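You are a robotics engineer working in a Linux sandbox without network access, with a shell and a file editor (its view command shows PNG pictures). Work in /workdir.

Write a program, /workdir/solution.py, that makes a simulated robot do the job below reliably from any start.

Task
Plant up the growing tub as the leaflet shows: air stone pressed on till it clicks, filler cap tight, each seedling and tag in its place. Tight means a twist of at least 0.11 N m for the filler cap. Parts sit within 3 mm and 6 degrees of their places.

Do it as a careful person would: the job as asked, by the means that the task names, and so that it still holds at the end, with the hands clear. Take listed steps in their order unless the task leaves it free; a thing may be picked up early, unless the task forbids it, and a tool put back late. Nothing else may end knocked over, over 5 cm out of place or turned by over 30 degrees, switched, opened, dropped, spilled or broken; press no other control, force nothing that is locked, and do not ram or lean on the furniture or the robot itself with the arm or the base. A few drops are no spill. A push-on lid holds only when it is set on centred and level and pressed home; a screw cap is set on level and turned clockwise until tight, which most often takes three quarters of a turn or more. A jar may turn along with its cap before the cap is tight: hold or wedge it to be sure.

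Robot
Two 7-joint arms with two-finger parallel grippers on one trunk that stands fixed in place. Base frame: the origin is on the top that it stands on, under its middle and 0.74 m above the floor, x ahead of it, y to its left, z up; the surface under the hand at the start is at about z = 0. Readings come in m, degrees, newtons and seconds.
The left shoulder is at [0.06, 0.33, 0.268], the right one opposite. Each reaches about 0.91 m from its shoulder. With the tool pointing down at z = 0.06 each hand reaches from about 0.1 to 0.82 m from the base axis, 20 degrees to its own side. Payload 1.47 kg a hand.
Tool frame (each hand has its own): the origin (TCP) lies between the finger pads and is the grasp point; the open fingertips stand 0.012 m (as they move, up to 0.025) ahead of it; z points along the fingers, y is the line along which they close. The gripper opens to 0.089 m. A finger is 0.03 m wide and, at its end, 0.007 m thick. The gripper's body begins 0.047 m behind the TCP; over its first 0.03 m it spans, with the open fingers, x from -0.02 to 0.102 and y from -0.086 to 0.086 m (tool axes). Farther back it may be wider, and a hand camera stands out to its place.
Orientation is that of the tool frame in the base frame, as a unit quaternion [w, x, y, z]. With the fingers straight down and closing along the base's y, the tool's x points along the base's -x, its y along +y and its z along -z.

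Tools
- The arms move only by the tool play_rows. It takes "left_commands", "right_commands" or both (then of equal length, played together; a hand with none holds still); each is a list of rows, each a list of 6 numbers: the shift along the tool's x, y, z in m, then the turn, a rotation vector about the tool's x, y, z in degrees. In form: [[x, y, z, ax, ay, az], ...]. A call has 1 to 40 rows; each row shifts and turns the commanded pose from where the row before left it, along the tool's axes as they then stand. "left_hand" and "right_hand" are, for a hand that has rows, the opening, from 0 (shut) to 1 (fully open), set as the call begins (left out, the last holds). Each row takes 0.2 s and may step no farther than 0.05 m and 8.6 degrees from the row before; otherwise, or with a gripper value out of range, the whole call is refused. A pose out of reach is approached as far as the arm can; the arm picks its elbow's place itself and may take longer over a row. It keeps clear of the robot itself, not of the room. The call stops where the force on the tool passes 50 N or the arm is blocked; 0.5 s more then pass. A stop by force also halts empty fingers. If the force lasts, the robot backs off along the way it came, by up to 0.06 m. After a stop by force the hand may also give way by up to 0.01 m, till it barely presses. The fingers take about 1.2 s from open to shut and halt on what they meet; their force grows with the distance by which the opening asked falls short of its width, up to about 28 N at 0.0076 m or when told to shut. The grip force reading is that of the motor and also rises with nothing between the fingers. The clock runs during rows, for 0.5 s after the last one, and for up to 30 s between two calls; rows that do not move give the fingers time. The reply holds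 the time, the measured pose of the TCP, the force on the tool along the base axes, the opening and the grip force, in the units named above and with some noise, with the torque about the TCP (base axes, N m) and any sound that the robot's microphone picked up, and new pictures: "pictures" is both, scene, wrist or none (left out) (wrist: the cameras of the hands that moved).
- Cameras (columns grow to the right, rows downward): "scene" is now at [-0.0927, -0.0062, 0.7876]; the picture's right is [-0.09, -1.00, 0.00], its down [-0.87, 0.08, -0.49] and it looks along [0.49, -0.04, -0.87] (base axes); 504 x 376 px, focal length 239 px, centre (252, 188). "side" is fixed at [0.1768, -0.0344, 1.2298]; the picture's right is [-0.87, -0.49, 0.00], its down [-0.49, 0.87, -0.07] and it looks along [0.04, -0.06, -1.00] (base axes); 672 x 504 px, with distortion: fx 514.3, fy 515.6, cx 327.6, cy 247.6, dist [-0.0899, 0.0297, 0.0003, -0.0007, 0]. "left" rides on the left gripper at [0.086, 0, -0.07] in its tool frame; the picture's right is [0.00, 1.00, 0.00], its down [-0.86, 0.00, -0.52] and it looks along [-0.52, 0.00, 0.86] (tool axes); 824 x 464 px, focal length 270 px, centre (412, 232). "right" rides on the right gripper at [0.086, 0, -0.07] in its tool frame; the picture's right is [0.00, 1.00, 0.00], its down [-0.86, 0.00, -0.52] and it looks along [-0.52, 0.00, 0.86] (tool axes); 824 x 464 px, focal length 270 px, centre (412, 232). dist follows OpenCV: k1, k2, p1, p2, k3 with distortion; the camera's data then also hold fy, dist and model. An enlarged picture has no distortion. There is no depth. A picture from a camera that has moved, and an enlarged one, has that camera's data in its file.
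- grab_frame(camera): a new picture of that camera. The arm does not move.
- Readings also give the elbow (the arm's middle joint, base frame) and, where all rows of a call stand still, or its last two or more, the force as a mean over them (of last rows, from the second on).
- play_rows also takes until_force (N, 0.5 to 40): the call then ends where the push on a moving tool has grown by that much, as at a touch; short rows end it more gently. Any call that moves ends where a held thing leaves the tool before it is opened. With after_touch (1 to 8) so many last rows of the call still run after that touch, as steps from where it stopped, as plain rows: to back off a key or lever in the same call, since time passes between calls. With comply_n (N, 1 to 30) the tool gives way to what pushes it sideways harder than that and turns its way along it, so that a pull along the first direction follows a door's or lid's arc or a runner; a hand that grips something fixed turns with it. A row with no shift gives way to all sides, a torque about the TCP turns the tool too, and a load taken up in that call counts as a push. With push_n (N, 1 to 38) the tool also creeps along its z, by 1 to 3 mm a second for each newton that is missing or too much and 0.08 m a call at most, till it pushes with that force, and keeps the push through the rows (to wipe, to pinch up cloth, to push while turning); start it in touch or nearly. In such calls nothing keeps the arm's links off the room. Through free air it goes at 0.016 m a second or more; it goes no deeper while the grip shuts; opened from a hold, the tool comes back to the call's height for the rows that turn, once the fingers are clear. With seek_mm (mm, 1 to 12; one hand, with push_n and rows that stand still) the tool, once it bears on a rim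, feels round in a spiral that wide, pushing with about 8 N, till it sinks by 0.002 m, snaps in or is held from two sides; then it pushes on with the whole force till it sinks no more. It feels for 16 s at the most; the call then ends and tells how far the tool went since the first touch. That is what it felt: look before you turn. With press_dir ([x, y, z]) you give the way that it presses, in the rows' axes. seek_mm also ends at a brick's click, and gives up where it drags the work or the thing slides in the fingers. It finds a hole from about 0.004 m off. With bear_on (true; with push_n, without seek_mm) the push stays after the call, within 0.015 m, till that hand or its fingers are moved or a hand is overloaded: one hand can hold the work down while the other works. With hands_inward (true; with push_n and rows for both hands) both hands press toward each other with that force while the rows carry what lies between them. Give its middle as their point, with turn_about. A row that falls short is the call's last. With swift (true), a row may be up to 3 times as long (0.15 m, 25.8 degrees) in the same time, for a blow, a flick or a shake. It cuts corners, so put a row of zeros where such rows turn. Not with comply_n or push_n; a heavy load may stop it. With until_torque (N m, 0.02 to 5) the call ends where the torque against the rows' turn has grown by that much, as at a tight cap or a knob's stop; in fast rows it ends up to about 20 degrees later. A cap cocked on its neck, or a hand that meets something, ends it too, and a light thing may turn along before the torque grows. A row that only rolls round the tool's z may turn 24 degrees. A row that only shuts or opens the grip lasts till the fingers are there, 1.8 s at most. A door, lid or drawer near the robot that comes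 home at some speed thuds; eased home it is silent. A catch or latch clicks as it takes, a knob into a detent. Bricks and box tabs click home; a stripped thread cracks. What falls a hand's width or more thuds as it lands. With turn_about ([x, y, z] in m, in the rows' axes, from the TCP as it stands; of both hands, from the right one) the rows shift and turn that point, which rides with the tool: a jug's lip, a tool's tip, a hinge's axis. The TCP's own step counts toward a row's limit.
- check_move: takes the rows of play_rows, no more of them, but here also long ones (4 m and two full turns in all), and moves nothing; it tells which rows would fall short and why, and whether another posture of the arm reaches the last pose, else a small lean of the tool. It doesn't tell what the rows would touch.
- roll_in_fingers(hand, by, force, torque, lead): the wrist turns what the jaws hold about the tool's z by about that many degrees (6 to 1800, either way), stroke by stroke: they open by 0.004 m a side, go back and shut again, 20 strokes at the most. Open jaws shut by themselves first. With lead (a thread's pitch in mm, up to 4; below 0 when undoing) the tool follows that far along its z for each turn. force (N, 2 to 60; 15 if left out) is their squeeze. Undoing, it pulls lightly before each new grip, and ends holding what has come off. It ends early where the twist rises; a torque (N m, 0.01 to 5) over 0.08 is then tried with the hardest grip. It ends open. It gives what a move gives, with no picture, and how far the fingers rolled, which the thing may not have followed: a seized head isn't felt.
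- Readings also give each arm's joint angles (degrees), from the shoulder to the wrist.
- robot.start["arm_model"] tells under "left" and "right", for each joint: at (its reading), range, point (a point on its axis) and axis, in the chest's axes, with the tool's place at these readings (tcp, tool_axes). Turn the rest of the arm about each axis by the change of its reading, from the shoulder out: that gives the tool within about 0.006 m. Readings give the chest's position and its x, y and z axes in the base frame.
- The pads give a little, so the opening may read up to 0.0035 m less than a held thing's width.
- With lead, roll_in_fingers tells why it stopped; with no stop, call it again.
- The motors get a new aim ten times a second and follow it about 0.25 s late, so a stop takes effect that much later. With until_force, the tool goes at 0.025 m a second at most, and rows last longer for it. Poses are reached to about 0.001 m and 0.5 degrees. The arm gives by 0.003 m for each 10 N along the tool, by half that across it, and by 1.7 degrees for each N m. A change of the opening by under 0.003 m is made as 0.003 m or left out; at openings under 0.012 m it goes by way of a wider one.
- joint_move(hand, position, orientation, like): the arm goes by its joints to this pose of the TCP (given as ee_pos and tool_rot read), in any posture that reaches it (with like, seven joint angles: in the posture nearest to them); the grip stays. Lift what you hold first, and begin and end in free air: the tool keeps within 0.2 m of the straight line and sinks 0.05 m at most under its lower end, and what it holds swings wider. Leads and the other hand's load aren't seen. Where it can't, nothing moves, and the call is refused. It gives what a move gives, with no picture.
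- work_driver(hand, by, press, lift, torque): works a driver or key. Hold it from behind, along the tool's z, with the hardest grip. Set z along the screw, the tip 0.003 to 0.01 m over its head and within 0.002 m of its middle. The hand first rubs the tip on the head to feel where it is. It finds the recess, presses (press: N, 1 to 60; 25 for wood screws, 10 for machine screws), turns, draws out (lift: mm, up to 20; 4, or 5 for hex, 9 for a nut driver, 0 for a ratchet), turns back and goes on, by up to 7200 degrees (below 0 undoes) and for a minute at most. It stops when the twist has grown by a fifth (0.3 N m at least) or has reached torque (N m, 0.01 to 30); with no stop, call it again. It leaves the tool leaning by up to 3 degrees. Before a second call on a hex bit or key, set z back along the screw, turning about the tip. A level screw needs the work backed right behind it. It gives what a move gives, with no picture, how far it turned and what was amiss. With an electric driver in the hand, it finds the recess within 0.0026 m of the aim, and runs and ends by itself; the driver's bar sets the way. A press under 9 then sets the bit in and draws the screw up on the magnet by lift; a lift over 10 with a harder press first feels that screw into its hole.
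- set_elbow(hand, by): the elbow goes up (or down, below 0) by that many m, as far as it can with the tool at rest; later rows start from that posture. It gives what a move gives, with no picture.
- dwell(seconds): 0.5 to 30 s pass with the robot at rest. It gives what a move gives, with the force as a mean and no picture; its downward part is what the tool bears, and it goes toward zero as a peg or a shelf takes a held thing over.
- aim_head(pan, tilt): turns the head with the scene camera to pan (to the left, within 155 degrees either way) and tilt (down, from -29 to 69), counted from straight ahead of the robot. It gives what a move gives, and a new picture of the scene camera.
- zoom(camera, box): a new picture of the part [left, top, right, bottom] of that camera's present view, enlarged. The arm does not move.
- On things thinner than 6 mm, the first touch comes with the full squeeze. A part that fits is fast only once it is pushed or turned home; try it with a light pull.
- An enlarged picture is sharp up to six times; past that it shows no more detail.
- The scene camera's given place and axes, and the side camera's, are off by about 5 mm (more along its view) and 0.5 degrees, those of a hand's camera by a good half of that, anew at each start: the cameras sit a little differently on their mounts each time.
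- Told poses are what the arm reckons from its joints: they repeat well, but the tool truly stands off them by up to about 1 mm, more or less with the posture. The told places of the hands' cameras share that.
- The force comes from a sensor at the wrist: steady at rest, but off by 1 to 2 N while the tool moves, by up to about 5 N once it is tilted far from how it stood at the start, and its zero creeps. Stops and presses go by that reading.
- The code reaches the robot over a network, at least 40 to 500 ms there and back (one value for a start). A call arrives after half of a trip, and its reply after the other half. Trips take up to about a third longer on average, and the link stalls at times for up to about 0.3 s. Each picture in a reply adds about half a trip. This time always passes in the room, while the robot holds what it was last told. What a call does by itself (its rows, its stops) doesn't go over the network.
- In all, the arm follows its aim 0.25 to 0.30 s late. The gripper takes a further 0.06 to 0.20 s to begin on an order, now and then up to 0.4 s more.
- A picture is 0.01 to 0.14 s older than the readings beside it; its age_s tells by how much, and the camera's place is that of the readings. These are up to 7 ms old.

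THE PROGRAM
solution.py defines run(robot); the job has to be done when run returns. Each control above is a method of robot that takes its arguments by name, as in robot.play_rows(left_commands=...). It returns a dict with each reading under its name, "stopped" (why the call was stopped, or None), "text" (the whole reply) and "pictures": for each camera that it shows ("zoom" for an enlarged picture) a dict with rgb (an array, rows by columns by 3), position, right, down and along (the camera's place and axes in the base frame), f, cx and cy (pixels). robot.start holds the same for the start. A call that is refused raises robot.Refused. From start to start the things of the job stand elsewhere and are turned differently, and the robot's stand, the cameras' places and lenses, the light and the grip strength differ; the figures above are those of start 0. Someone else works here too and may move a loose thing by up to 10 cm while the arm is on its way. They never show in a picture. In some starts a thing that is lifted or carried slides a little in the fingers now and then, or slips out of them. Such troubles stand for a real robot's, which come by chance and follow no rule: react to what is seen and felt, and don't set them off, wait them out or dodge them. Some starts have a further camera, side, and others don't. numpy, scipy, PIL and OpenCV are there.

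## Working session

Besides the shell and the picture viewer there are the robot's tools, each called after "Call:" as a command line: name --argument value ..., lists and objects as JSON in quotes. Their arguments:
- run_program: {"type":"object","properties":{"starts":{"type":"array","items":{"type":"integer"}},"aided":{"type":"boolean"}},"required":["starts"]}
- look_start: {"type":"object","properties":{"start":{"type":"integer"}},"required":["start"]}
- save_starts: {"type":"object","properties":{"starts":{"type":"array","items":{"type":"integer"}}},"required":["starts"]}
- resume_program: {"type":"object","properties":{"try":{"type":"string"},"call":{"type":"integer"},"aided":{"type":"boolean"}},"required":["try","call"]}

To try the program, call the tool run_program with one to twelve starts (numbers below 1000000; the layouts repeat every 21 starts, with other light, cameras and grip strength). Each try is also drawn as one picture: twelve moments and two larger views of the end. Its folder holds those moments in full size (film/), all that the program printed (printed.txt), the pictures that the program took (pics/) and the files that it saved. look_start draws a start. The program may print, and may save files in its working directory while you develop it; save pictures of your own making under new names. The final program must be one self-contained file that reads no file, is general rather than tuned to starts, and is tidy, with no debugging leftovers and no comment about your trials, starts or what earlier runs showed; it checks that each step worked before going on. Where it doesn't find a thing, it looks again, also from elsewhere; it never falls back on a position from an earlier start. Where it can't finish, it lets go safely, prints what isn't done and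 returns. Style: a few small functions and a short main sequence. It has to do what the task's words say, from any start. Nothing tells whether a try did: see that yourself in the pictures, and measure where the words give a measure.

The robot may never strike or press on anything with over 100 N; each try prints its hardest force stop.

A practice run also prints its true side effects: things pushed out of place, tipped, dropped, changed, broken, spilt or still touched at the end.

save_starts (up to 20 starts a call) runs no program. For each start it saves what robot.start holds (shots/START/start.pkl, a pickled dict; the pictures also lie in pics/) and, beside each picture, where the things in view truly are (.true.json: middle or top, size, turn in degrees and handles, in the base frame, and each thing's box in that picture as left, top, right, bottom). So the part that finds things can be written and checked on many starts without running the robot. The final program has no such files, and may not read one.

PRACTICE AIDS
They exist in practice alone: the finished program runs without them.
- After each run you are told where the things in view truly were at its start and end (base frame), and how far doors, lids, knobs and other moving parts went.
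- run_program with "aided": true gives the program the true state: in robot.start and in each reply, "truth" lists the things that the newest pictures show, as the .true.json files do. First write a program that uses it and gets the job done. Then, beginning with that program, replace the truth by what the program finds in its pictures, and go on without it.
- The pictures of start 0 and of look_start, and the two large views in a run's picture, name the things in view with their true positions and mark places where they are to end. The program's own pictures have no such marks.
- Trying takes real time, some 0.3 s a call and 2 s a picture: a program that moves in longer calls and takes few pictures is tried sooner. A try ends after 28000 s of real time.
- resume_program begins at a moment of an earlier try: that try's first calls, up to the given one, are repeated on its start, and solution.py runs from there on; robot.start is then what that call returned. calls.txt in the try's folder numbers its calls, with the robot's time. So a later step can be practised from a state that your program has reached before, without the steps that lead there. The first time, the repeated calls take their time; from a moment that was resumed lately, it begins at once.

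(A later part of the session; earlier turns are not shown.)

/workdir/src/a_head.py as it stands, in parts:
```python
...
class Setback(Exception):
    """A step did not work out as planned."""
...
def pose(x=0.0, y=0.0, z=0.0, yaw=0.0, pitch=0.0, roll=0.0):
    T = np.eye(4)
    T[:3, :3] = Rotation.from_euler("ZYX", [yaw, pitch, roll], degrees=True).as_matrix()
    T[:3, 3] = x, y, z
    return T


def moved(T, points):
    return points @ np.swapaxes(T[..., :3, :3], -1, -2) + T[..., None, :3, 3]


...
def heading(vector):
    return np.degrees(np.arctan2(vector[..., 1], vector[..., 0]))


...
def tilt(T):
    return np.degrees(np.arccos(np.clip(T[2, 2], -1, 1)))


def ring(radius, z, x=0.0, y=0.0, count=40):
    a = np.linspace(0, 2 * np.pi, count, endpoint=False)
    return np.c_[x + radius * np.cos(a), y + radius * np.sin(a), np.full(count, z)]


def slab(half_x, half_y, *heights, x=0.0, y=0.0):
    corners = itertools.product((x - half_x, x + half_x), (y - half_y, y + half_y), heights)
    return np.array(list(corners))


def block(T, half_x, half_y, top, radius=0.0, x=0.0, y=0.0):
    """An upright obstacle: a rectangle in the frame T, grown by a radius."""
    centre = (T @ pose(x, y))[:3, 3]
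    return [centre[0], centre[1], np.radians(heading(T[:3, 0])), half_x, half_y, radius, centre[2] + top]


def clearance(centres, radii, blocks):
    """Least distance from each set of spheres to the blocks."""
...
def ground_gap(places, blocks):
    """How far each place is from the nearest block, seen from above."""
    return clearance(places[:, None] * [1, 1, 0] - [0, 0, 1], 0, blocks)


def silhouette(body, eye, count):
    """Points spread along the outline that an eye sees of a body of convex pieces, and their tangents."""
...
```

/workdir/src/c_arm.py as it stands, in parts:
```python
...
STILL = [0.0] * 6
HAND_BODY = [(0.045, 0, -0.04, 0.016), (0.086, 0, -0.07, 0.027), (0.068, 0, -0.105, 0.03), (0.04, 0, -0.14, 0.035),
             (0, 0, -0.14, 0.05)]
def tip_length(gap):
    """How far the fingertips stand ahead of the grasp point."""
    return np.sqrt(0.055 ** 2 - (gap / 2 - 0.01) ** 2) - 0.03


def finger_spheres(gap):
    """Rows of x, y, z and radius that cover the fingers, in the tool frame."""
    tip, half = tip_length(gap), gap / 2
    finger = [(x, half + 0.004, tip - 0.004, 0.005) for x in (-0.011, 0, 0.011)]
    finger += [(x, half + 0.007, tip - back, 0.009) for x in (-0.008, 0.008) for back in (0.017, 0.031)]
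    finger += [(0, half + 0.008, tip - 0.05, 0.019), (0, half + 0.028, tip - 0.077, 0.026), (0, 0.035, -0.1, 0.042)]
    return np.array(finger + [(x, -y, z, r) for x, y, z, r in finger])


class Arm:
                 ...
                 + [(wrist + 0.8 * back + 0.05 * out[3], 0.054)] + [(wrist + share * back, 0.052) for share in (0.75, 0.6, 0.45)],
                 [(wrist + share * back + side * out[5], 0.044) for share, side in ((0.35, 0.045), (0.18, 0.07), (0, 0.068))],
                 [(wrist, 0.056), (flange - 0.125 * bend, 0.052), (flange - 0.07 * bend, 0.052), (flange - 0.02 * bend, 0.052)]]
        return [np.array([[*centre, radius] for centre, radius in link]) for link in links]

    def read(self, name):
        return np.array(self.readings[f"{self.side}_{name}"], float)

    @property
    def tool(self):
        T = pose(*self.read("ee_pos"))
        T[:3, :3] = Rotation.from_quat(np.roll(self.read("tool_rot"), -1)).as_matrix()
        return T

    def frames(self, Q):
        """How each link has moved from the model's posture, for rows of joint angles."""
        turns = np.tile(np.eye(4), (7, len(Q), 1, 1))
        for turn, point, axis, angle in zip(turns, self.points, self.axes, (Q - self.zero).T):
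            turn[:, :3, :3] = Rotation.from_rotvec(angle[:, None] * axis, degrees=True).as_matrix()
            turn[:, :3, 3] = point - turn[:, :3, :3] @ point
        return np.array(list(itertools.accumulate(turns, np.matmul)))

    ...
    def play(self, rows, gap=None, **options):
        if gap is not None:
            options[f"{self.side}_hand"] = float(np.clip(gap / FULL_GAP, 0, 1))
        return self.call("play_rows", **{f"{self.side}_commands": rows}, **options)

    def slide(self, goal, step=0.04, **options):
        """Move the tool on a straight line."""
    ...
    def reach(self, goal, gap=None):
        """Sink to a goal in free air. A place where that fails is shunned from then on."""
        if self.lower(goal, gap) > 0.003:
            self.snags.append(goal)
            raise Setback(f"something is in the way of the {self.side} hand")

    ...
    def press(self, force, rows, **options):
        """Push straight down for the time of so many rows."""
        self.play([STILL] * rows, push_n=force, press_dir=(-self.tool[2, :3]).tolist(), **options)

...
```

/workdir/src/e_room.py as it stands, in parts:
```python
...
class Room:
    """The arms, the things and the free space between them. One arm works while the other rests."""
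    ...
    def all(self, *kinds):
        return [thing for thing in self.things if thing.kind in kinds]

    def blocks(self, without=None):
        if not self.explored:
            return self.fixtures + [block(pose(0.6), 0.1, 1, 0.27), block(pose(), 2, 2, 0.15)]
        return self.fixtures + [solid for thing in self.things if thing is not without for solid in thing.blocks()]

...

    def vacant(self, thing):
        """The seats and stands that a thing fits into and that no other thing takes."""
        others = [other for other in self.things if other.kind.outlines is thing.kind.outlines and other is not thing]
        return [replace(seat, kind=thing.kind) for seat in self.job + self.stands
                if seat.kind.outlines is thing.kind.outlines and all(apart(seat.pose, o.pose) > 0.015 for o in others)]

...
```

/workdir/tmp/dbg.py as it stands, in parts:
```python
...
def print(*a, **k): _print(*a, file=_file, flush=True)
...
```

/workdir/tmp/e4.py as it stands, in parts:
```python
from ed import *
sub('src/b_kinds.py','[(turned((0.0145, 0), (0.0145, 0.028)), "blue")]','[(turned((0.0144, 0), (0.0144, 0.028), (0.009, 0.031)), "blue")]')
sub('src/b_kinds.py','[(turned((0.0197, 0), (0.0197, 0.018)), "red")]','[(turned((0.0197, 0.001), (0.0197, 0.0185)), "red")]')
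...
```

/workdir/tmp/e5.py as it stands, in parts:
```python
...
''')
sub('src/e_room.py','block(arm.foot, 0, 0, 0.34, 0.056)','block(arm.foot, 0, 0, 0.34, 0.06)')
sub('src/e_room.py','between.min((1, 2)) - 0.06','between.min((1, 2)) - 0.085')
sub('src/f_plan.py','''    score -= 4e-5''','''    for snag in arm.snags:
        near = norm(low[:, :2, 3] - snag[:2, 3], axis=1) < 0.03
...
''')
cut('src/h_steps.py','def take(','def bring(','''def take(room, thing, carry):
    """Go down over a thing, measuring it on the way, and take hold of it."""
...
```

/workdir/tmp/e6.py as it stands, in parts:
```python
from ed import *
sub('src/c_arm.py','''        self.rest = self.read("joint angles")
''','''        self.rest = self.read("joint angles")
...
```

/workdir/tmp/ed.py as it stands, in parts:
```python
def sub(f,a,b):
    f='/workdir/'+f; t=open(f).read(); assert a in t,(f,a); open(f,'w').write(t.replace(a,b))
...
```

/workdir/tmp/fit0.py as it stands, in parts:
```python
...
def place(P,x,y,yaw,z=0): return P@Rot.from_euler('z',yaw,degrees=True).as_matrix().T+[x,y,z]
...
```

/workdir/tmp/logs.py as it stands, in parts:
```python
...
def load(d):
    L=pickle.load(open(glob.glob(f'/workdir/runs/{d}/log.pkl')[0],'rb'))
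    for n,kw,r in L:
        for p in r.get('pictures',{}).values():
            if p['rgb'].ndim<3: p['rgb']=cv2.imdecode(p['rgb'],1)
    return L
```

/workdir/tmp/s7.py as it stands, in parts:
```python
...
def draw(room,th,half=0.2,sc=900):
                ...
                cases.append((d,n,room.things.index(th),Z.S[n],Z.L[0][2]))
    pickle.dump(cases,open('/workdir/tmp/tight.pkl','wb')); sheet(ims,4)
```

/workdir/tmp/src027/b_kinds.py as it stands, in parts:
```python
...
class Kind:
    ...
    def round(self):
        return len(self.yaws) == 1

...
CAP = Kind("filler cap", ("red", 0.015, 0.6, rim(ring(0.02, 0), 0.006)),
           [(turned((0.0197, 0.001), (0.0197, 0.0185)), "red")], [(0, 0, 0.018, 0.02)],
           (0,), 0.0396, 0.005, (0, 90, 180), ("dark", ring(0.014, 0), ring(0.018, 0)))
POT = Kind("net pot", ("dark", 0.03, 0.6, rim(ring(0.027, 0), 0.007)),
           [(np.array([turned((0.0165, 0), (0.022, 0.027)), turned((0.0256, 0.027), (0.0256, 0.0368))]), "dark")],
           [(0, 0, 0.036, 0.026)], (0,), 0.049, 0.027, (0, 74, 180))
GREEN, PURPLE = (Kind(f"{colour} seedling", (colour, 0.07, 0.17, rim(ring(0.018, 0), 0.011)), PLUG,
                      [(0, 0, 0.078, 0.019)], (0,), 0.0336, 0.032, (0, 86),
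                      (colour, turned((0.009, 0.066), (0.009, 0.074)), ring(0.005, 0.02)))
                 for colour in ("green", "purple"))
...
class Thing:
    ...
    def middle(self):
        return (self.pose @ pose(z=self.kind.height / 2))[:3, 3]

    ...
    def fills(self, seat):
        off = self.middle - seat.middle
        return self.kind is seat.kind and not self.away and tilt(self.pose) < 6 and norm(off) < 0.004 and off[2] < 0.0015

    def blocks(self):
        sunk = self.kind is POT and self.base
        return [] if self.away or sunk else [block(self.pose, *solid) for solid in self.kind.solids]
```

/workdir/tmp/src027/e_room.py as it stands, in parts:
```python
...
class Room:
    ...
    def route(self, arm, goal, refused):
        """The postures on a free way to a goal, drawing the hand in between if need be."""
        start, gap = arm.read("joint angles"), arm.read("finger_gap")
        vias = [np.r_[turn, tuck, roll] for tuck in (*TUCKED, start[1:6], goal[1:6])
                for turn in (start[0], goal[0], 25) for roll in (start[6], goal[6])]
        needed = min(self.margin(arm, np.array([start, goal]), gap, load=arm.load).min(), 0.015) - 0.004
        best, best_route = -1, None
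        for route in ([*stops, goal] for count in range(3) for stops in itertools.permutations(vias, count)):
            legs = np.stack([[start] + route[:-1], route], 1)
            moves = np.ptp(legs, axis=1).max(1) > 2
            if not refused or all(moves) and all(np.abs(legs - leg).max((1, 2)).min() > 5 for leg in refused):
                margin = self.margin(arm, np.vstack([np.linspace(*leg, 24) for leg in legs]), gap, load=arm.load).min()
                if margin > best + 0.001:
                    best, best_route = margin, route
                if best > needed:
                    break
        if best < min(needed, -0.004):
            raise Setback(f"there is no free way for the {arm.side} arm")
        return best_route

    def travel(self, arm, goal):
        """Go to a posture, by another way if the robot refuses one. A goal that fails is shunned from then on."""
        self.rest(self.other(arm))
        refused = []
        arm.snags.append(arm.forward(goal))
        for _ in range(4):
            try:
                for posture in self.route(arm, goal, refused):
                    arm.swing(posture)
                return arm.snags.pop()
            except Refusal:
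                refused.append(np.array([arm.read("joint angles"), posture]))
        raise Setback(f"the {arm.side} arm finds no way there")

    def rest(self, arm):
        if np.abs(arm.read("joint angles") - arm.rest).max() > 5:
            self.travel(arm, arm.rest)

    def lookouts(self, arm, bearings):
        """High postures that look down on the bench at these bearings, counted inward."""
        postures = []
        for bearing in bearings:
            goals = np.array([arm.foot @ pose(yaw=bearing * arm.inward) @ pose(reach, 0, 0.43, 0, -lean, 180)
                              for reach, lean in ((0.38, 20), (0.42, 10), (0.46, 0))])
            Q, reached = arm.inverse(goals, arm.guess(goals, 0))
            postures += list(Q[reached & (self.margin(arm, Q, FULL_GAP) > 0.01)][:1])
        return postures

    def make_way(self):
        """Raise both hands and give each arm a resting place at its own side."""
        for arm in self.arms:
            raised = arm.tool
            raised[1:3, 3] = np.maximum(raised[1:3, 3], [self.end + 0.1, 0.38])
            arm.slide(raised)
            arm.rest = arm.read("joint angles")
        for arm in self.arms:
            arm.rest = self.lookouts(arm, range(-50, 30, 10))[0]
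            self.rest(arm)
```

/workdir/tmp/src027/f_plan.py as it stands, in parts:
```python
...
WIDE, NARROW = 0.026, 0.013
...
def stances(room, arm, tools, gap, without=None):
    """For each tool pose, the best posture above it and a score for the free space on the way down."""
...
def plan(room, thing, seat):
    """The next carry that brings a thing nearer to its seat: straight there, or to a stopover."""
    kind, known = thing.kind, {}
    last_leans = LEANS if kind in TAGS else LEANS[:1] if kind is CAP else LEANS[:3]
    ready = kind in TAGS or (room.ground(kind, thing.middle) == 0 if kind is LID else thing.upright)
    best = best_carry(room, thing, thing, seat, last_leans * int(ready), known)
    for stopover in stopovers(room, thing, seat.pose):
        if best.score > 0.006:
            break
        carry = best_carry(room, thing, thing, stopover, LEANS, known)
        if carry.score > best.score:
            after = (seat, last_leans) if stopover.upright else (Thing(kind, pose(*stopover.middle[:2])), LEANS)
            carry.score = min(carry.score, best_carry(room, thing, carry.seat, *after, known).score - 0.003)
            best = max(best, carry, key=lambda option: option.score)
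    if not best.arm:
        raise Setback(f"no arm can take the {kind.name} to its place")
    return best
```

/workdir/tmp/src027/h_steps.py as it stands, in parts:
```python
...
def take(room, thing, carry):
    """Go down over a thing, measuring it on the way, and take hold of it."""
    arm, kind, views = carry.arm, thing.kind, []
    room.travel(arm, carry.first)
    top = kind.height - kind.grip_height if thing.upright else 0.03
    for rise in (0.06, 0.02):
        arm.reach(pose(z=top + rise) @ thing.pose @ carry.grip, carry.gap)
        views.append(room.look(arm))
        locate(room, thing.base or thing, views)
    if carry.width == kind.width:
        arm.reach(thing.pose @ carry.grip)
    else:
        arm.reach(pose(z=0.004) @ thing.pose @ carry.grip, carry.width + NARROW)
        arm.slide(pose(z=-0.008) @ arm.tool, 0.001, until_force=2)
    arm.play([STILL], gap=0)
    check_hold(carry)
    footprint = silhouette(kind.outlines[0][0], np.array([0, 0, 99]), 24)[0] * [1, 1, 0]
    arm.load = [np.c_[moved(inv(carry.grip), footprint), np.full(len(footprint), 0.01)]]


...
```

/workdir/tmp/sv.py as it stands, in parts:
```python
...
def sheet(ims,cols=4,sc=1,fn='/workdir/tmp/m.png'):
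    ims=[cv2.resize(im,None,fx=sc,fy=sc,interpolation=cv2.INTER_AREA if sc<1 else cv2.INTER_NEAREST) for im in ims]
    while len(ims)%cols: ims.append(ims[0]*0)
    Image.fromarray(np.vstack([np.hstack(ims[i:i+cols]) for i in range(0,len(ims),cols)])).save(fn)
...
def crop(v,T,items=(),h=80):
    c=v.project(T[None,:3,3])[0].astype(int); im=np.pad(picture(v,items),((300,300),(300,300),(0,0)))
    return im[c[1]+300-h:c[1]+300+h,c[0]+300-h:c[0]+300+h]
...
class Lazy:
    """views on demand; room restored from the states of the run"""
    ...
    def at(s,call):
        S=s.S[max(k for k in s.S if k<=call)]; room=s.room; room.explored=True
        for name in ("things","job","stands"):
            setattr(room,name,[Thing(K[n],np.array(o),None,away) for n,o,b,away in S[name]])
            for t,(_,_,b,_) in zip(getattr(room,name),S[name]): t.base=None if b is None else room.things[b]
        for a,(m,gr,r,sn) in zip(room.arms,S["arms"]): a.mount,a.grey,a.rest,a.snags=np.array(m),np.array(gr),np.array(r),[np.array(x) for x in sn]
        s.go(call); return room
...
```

```bash
cd /workdir; cut -c1-260 runs/029_start1/notes.txt | grep -v "t=.*force on the tool"
```

```text
   tag moved [0.1 0.9 0. ] -0.0 90 [0.222, -0.05, 0.001]
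TRY 24 3 0.053 plan z 0.0287 z 0.0304 0.0281 0.0293 f [ 0.5 -0.2  1.8] [-0.1 -1.5  5.6] gap 0.0299 0.0299 [([0.222, -0.05, 0.03], 90)]
   tag moved [-1. -1.  0.] 1.0 90 [0.221, -0.051, 0.001]
   tag moved [0. 0. 0.] 0.0 90 [0.221, -0.051, 0.001]
TRY 12 3 0.053 plan z 0.0273 z 0.0292 0.0267 0.0278 f [ 0.9 -0.7  2.3] [-1.1 -2.7  8.6] gap 0.0299 0.0299 [([0.222, -0.051, 0.031], 90)]
   tag moved [1. 1. 0.] -1.0 90 [0.222, -0.05, 0.001]
   tag moved [0. 0. 0.] 0.0 90 [0.222, -0.05, 0.001]
TRY 36 3 0.053 plan z 0.0289 z 0.031 0.028 0.0292 f [ 0.5 -0.7  3.1] [ 0.2 -0.8  4.9] gap 0.0299 0.0299 [([0.222, -0.05, 0.028], 86)]
   tag moved [0. 0. 0.] 0.0 90 [0.222, -0.05, 0.001]
no stance 48
   tag moved [0. 0. 0.] 0.0 90 [0.222, -0.05, 0.001]
TRY 24 5 0.053 plan z 0.0287 z 0.0306 0.0278 0.0291 f [ 0.1 -1.   6.8] [ 0.5 -0.7  7.2] gap 0.0299 0.0299 [([0.222, -0.051, 0.03], 90)]
   tag moved [0. 0. 0.] 0.0 90 [0.222, -0.05, 0.001]
   tag moved [0. 0. 0.] 0.0 90 [0.222, -0.05, 0.001]
TRY 0 2 0.053 plan z 0.0248 z 0.0267 0.0242 0.0268 f [ 0.7 -0.5  1.1] [0.5 0.3 0.9] gap 0.0 0.0 [([0.232, -0.051, 0.001], 90)]
   tag moved [10. -1.  0.] 0.0 90 [0.232, -0.051, 0.001]
   tag moved [0. 0. 0.] 0.0 90 [0.232, -0.051, 0.001]
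TRY 24 3 0.028 plan z 0.0287 z 0.0304 0.029 0.0292 f [ 1.4 -0.4  1.8] [ 0.7 -0.4  1.3] gap 0.014 0.014 [([0.232, -0.051, 0.031], 90)]
   tag moved [0. 1. 0.] 0.0 90 [0.232, -0.05, 0.001]
   tag moved [0. 0. 0.] 0.0 90 [0.232, -0.05, 0.001]
     [106] t=607.3 play_rows the held thing left the tool; the commanded p []
TRY 0 3 0.028 gap 0.0 something slipped out of the right hand
   tag moved [4. 0. 0.] 1.0 90 [0.236, -0.05, 0.001]
```

```bash
cd /workdir; cat > tmp/s9.py <<'E'
import sys,re; sys.path.insert(0,'/workdir/tmp')
from s4 import *
def best_views(Z,a,b,name,P,n=3):
    o=[]
    for i in Z.ix['left']+Z.ix['right']:
        if a<=i<=b:
            r=Z.L[i][2]; X=[t for t in r.get('truth',[]) if name in t['name'] and norm(np.array(t['centre'])-P)<.04]
            p=list(r['pictures'].values())[0]
            if X: o.append((norm(np.array(p['position'])-P),i,X[0]))
    o.sort(key=lambda e:e[0]); return o[:n]
if __name__=='__main__':
    ims=[]
    for d,a,b,name,P,h in (('66',179,700,'lid',(0.396,0.001,0.064),150),('70',1199,1500,'tag',(0.29,-.515,.013),60),('72',1360,1700,'tag',(0.291,-.245,.034),60),('68',1097,1228,'purple',(.44,-.63,.017),75),('70',81,400,'stone',(.14,-.3,.015),60),('69',404,500,'pot',None,60)):
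        Z=Lazy('027_start'+d); room=Z.at(a+10)
        if P is None: P=[t for t in Z.at(440).all(POT) if not t.upright][0].middle; print(P)
        P=np.array(P)
        if name=='purple': P=np.array([t['centre'] for i in range(1100,1150) for t in Z.L[i][2].get('truth',[]) if name in t['name'] and t['tilt']>20][0])
        o=best_views(Z,a,b,name,P,9)[::3]; print(d,[(round(x,2),i) for x,i,_ in o],o[0][2]['centre'],o[0][2]['tilt'])
        row=[cv2.resize(crop(Z(i),pose(*P),h=h),(250,250),interpolation=cv2.INTER_CUBIC) for _,i,_ in o]
        ims+=row+[row[0]*0]*(3-len(row))
    sheet(ims,6)
E
python3 tmp/s9.py; grep -n "REFUSED" runs/027_start69/notes.txt runs/027_start67/notes.txt | cut -c1-330 | head -5
```

```text
66 [(np.float64(0.11), 351), (np.float64(0.11), 499), (np.float64(0.12), 513)] [0.39, -0.017, 0.066] 17
70 [(np.float64(0.17), 1341), (np.float64(0.19), 1276), (np.float64(0.2), 1240)] [0.29, -0.515, 0.013] 77
72 [(np.float64(0.22), 1473), (np.float64(0.24), 1676), (np.float64(0.25), 1648)] [0.291, -0.245, 0.034] 0
68 [(np.float64(0.18), 1133), (np.float64(0.2), 1126), (np.float64(0.26), 1203)] [0.44, -0.59, 0.017] 86
70 [(np.float64(0.17), 150), (np.float64(0.23), 194), (np.float64(0.24), 383)] [0.138, -0.304, 0.014] 90
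[ 0.127 -0.224  0.022]
69 [(np.float64(0.26), 493), (np.float64(0.32), 462), (np.float64(0.53), 452)] [0.126, -0.225, 0.022] 74
runs/027_start69/notes.txt:71:   REFUSED joint_move it found no way there; nothing moved [22.387403040111835, -47.18255567660736, 30.413775511311954, 147.54335449255458, 7.165221097507715, 109.1618693563924, -25.852331668460973]
runs/027_start69/notes.txt:72:   REFUSED joint_move it found no way there; nothing moved [22.387403040111835, -47.18255567660736, 30.413775511311954, 147.54335449255458, 7.165221097507715, 109.1618693563924, -25.852331668460973]
runs/027_start69/notes.txt:73:   REFUSED joint_move it found no way there; nothing moved [22.387403040111835, -47.18255567660736, 30.413775511311954, 147.54335449255458, 7.165221097507715, 109.1618693563924, -25.852331668460973]
runs/027_start69/notes.txt:74:   REFUSED joint_move it found no way there; nothing moved [22.387403040111835, -47.18255567660736, 30.413775511311954, 147.54335449255458, 7.165221097507715, 109.1618693563924, -25.852331668460973]
runs/027_start69/notes.txt:78:   REFUSED joint_move it found no way there; nothing moved [22.402426637419953, -47.21732325768506, 30.351008218583086, 147.57614085795626, 7.172324682786184, 109.19599612699321, -25.783995595964473]
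```

View /workdir/tmp/m.png

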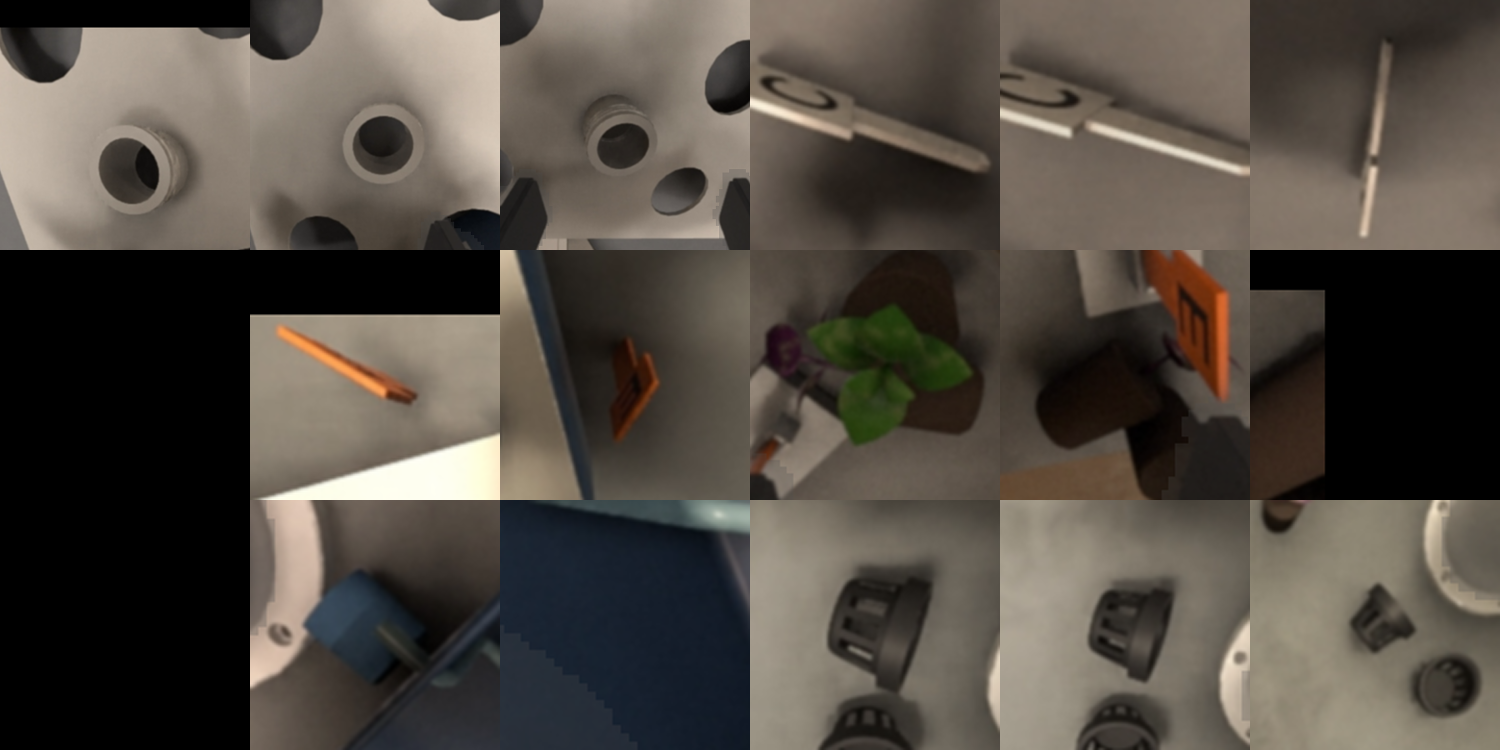

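```bash
cd /workdir; python3 - <<'E'
import sys; sys.path.insert(0,'tmp')
from ed import sub
sub('src/c_arm.py',"(0, half + 0.028, tip - 0.077, 0.026), (0, 0.035, -0.1, 0.042)]","(0, 0.75 * half + 0.028, tip - 0.077, 0.026), (0, 0.03, -0.1, 0.042)]")
sub('src/h_steps.py',"""        arm.reach(thing.pose @ carry.grip)
    else:
        arm.reach(pose(z=0.004) @ thing.pose @ carry.grip, carry.width + NARROW)
        arm.slide(pose(z=-0.008) @ arm.tool, 0.001, until_force=2)
    arm.play([STILL], gap=0)
""","""        arm.reach(thing.pose @ carry.grip)
        arm.play([STILL], gap=0)
    else:
        arm.reach(pose(z=0.003) @ thing.pose @ carry.grip, carry.width + NARROW)
        arm.press(4, 14)
        arm.press(4, 8, gap=0)
""")
sub('src/b_kinds.py',"""        sunk = self.kind is POT and self.base
        return [] if self.away or sunk else [block(self.pose, *solid) for solid in self.kind.solids]
""","""        if self.away or self.kind is POT and self.base:
            return []
        if self.upright:
            return [block(self.pose, *solid) for solid in self.kind.solids]
        centre, size, turn = cv2.minAreaRect(np.float32(self.body[:, :2]))
        return [block(pose(*centre, 0, turn), size[0] / 2, size[1] / 2, self.body[:, 2].max())]
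""")
sub('src/b_kinds.py',"""    @property
    def upright(self):""","""    @property
    def body(self):
        return moved(self.pose, self.kind.outlines[0][0]).reshape(-1, 3)

    @property
    def upright(self):""")
s=open('src/f_plan.py').read()
s=s.replace("""    if not best.arm:
        raise Setback(f"no arm can take the {kind.name} to its place")
    return best
""","""    return best


def ways_out(room, thing):
    \"\"\"The shifts that bring a thing farther from its neighbours and the arms' feet, each with its gain.\"\"\"
    ground = room.ground(thing.kind, thing.middle)
    walls = [solid for solid in room.blocks(thing) if solid[-1] > ground + 0.005]
    shunned = walls + [block(arm.foot, 0, 0, 0, 0.13) for arm in room.arms]
    outline = silhouette(thing.body, thing.middle + [0, 0, 99], 16)[0]
    for way in ring(1, 0, count=48):
        shifts = np.outer(np.arange(0, 0.16, 0.01), way)
        gaps, space = (np.array([ground_gap(outline + shift, blocks).min() for shift in shifts]) for blocks in (walls, shunned))
        free = (gaps > min(gaps[0], 0.004) - 0.002) & [room.holds_up(thing.kind, thing.middle + shift, ground) for shift in shifts]
        gains = np.minimum.accumulate(free) * (space.clip(None, 0.06) - space[0] - 0.1 * norm(shifts, axis=1))
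        if gains.max() > 0.008:
            yield gains.max(), shifts[gains.argmax()]


def plan_shove(room, thing):
    \"\"\"The best of many ways to push a thing into the open with shut fingers: arm, posture, tool pose and shift.\"\"\"
    hand, tips, options = np.vstack([finger_spheres(0), HAND_BODY]), slab(0.015, 0.007, tip_length(0)), []
    for gain, shift in ways_out(room, thing):
        behind = pose(*thing.middle[:2], thing.body[:, 2].min(), heading(shift))
        behind = behind @ pose(moved(inv(behind), thing.body)[:, 0].min(), 0, min(0.006, 0.3 * np.ptp(thing.body[:, 2])))
        draws = room.random.uniform([-0.028, -0.007, -45, -45, 0], [-0.01, 0.007, 45, 45, 4], (300, 5))
        tools = np.array([behind @ pose(x, y, 0, 0, pitch, roll) @ pose(0, 0, tip_length(0), 90 * int(turn), 0, 180)
                          for x, y, pitch, roll, turn in draws])
        tools[:, 2, 3] += behind[2, 3] - moved(tools, tips)[..., 2].min(1)
        space = np.min([clearance(moved(tools, hand[:, :3]) + share * shift, hand[:, 3], room.blocks(thing if share else None))
                        for share in (0, 0.25, 0.5, 0.75, 1)], 0)
        worth = gain - 2e-4 * norm(draws[:, 2:4], axis=1) - np.abs(draws[:, 1]) + 5 * space.clip(None, 0.005)
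        options += [(worth[i], tools[i], shift) for i in np.argsort(-worth)[:25] if space[i] > -0.001]
    best, best_shove = -0.5, None
    for arm in room.arms if options else ():
        worth, tools, shifts = map(np.array, zip(*sorted(options, key=lambda option: -option[0])[:300]))
        postures, first = stances(room, arm, tools, 0)
        last = stances(room, arm, np.array([pose(*shift) for shift in shifts]) @ tools, 0, thing)[1]
        worth += np.minimum(first, last)
        if worth.max() > best:
            i = worth.argmax()
            best, best_shove = worth[i], (arm, postures[i], tools[i], shifts[i])
    return best_shove
""")
open('src/f_plan.py','w').write(s)
sub('src/e_room.py',"""    def vacant(self""","""    def holds_up(self, kind, place, ground):
        \"\"\"Whether a part at a place is still on the bench, and on the same ground.\"\"\"
        centre, *halves = self.bench
        return bool(np.all(np.abs(place[:2] - centre) < np.subtract(halves, 0.04))) and self.ground(kind, place) == ground

    def vacant(self""")
E
cat > tmp/s10.py <<'E'
import sys,re; sys.path.insert(0,'/workdir/tmp')
from s7 import *
cases=pickle.load(open('/workdir/tmp/tight.pkl','rb'))
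def mk(d,n,k,S,st):
    Z=Lazy.__new__(Lazy); Z.L=[(0,0,st)]*(n+1); Z.S={n:S}; Z.room=Room(types.SimpleNamespace(start=st)); Z.rd=Z.room.arms[0].readings
    room=Z.at(n)
    for a in room.arms: a.snags=[]
    return room,room.things[k]
if __name__=='__main__':
  ims=[]
  for c,case in enumerate(cases):
    if len(sys.argv)>1 and str(c) not in sys.argv[1:]: continue
    room,th=mk(*case); seat=[s for s in room.job if s.kind is th.kind and not any(t.fills(s) for t in room.things)][0]
    out=f'{c} {th.kind.name}:'; im=draw(room,th); c0=th.middle
    for _ in range(3):
        t=time.time(); p=plan(room,th,seat); out+=f' plan {p.score*1e3:.0f} ({time.time()-t:.0f}s)'
        if p.score>-.004: break
        t=time.time(); sh=plan_shove(room,th)
        if not sh: out+=' NO SHOVE'; break
        arm,q,T,s=sh; out+=f' shove {arm.side} {(s*1e3).round()[:2]} lean {180-tilt(T):.0f} ({time.time()-t:.0f}s)'
        px=lambda P:tuple(np.round([(c0[1]+.2-P[1])*900,(c0[0]+.2-P[0])*900]).astype(int))
        tip=(T@pose(z=tip_length(0)))[:3,3]; cv2.arrowedLine(im,px(tip),px(tip+s),(0,150,150),2); cv2.line(im,px(tip),px((T@pose(z=-.1))[:3,3]),(255,150,0),1)
        th.offset=pose(*s)@th.offset
    print(out,flush=True); ims.append(im)
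  sheet(ims,4)
E
python3 - <<'E'
import sys; sys.path.insert(0,'/workdir/tmp')
from s7 import *
cases=pickle.load(open('/workdir/tmp/tight.pkl','rb'))[:12]
for d,n,kind in (('027_start69',438,POT),('027_start69',236,CAP),('027_start69',713,GREEN)):
    Z=Lazy(d); room=Z.at(n); th=[t for t in room.things if not t.upright and not t.base and t.kind.outlines is kind.outlines][-1]
    cases.append((d,n,room.things.index(th),Z.S[n],Z.L[0][2]))
pickle.dump(cases,open('/workdir/tmp/tight.pkl','wb'))
E
timeout 570 python3 tmp/s10.py
```

```text
0 net pot: plan -1000 (5s) shove right [ 43. -25.] lean 14 (6s) plan 4 (58s)
1 white tag: plan -1000 (1s) shove right [ -16. -119.] lean 10 (4s) plan -14 (1s) NO SHOVE
2 purple seedling: plan -1000 (4s) shove right [ -0. -40.] lean 34 (0s) plan -2 (25s)
3 net pot: plan -1000 (3s) shove right [ -0. -80.] lean 42 (1s) plan -1000 (2s) NO SHOVE
4 purple seedling: plan -1000 (4s) shove right [-20. 149.] lean 42 (6s) plan 5 (50s)
5 air stone: plan -1000 (5s) NO SHOVE
6 air stone: plan -1000 (5s) NO SHOVE
7 white tag: plan -1000 (0s) shove right [139. -18.] lean 41 (2s) plan -1000 (0s) NO SHOVE
8 net pot: plan -17 (18s) shove left [74. 31.] lean 43 (1s) plan 10 (1s)
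9 green seedling: plan -1000 (4s) shove right [-21.  77.] lean 29 (7s) plan 6 (46s)
10 net pot: plan -1000 (34s) shove left [-61. -35.] lean 28 (7s) plan 2 (68s)
11 purple seedling: plan -1000 (4s) shove right [ 83. -34.] lean 21 (2s) plan -2 (28s)
12 net pot: plan -7 (21s) NO SHOVE
13 filler cap: plan -7 (21s) shove left [  0. 150.] lean 41 (3s) plan -8 (38s) NO SHOVE
14 purple seedling: plan -2 (59s)
```

```bash
cd /workdir; ls -la tmp/m.png src; sed -n '/^def stopovers/,$p' src/f_plan.py | head -50
```

```text
-rw-r--r-- 1 agent agent 36356 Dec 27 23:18 tmp/m.png

src:
total 96
drwxr-xr-x 2 agent agent  4096 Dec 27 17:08 .
drwxr-xr-x 9 agent agent  4096 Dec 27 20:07 ..
-rw-r--r-- 1 agent agent  4722 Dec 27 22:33 a_head.py
-rw-r--r-- 1 agent agent  6328 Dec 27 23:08 b_kinds.py
-rw-r--r-- 1 agent agent  9172 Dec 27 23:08 c_arm.py
-rw-r--r-- 1 agent agent  7619 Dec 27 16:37 d_view.py
-rw-r--r-- 1 agent agent  8315 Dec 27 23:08 e_room.py
-rw-r--r-- 1 agent agent  9294 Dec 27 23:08 f_plan.py
-rw-r--r-- 1 agent agent 12880 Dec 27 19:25 g_find.py
-rw-r--r-- 1 agent agent  8918 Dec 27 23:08 h_steps.py
def stopovers(room, thing, goal):
    """Free seats where a thing can be set down to be taken anew, handiest first."""
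    kind = thing.kind
    if not kind.round:
        return [seat for seat in room.vacant(thing) if min(apart(seat.pose, T) for T in (goal, thing.pose)) > 0.02]
    places = grid((0.35, room.end + 0.58), 0.25, 0.5, 0, 0.025).reshape(-1, 3)
    space = ground_gap(places, room.blocks(thing)) - kind.radius
    reach = np.min([np.abs(norm(places - arm.foot[:3, 3], axis=1) - 0.4) for arm in room.arms], 0)
    worth = np.minimum(space, 0.06) - 0.15 * norm(places - (thing.pose + goal)[:3, 3] / 2, axis=1)
    worth[(space < 0.02) | (reach > 0.22)] = -1
    spots = []
    while len(spots) < 16 and worth.max() > -1:
        spots.append(pose(*places[worth.argmax()]))
        worth[norm(places - spots[-1][:3, 3], axis=1) < 0.07] = -1
    frames = [pose(), pose(z=0.001) @ list(resting(kind))[1][1]]
    return [Thing(kind, spot @ frame) for frame in frames[:2 - thing.upright] for spot in spots]


def plan(room, thing, seat):
    """The next carry that brings a thing nearer to its seat: straight there, or to a stopover."""
    kind, known = thing.kind, {}
    last_leans = LEANS if kind in TAGS else LEANS[:1] if kind is CAP else LEANS[:3]
    ready = kind in TAGS or (room.ground(kind, thing.middle) == 0 if kind is LID else thing.upright)
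    best = best_carry(room, thing, thing, seat, last_leans * int(ready), known)
    for stopover in stopovers(room, thing, seat.pose):
        if best.score > 0.006:
            break
        carry = best_carry(room, thing, thing, stopover, LEANS, known)
        if carry.score > best.score:
            after = (seat, last_leans) if stopover.upright else (Thing(kind, pose(*stopover.middle[:2])), LEANS)
            carry.score = min(carry.score, best_carry(room, thing, carry.seat, *after, known).score - 0.003)
            best = max(best, carry, key=lambda option: option.score)
    return best


def ways_out(room, thing):
    """The shifts that bring a thing farther from its neighbours and the arms' feet, each with its gain."""
    ground = room.ground(thing.kind, thing.middle)
    walls = [solid for solid in room.blocks(thing) if solid[-1] > ground + 0.005]
    shunned = walls + [block(arm.foot, 0, 0, 0, 0.13) for arm in room.arms]
    outline = silhouette(thing.body, thing.middle + [0, 0, 99], 16)[0]
    for way in ring(1, 0, count=48):
        shifts = np.outer(np.arange(0, 0.16, 0.01), way)
        gaps, space = (np.array([ground_gap(outline + shift, blocks).min() for shift in shifts]) for blocks in (walls, shunned))
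        free = (gaps > min(gaps[0], 0.004) - 0.002) & [room.holds_up(thing.kind, thing.middle + shift, ground) for shift in shifts]
        gains = np.minimum.accumulate(free) * (space.clip(None, 0.06) - space[0] - 0.1 * norm(shifts, axis=1))
        if gains.max() > 0.008:
            yield gains.max(), shifts[gains.argmax()]
```

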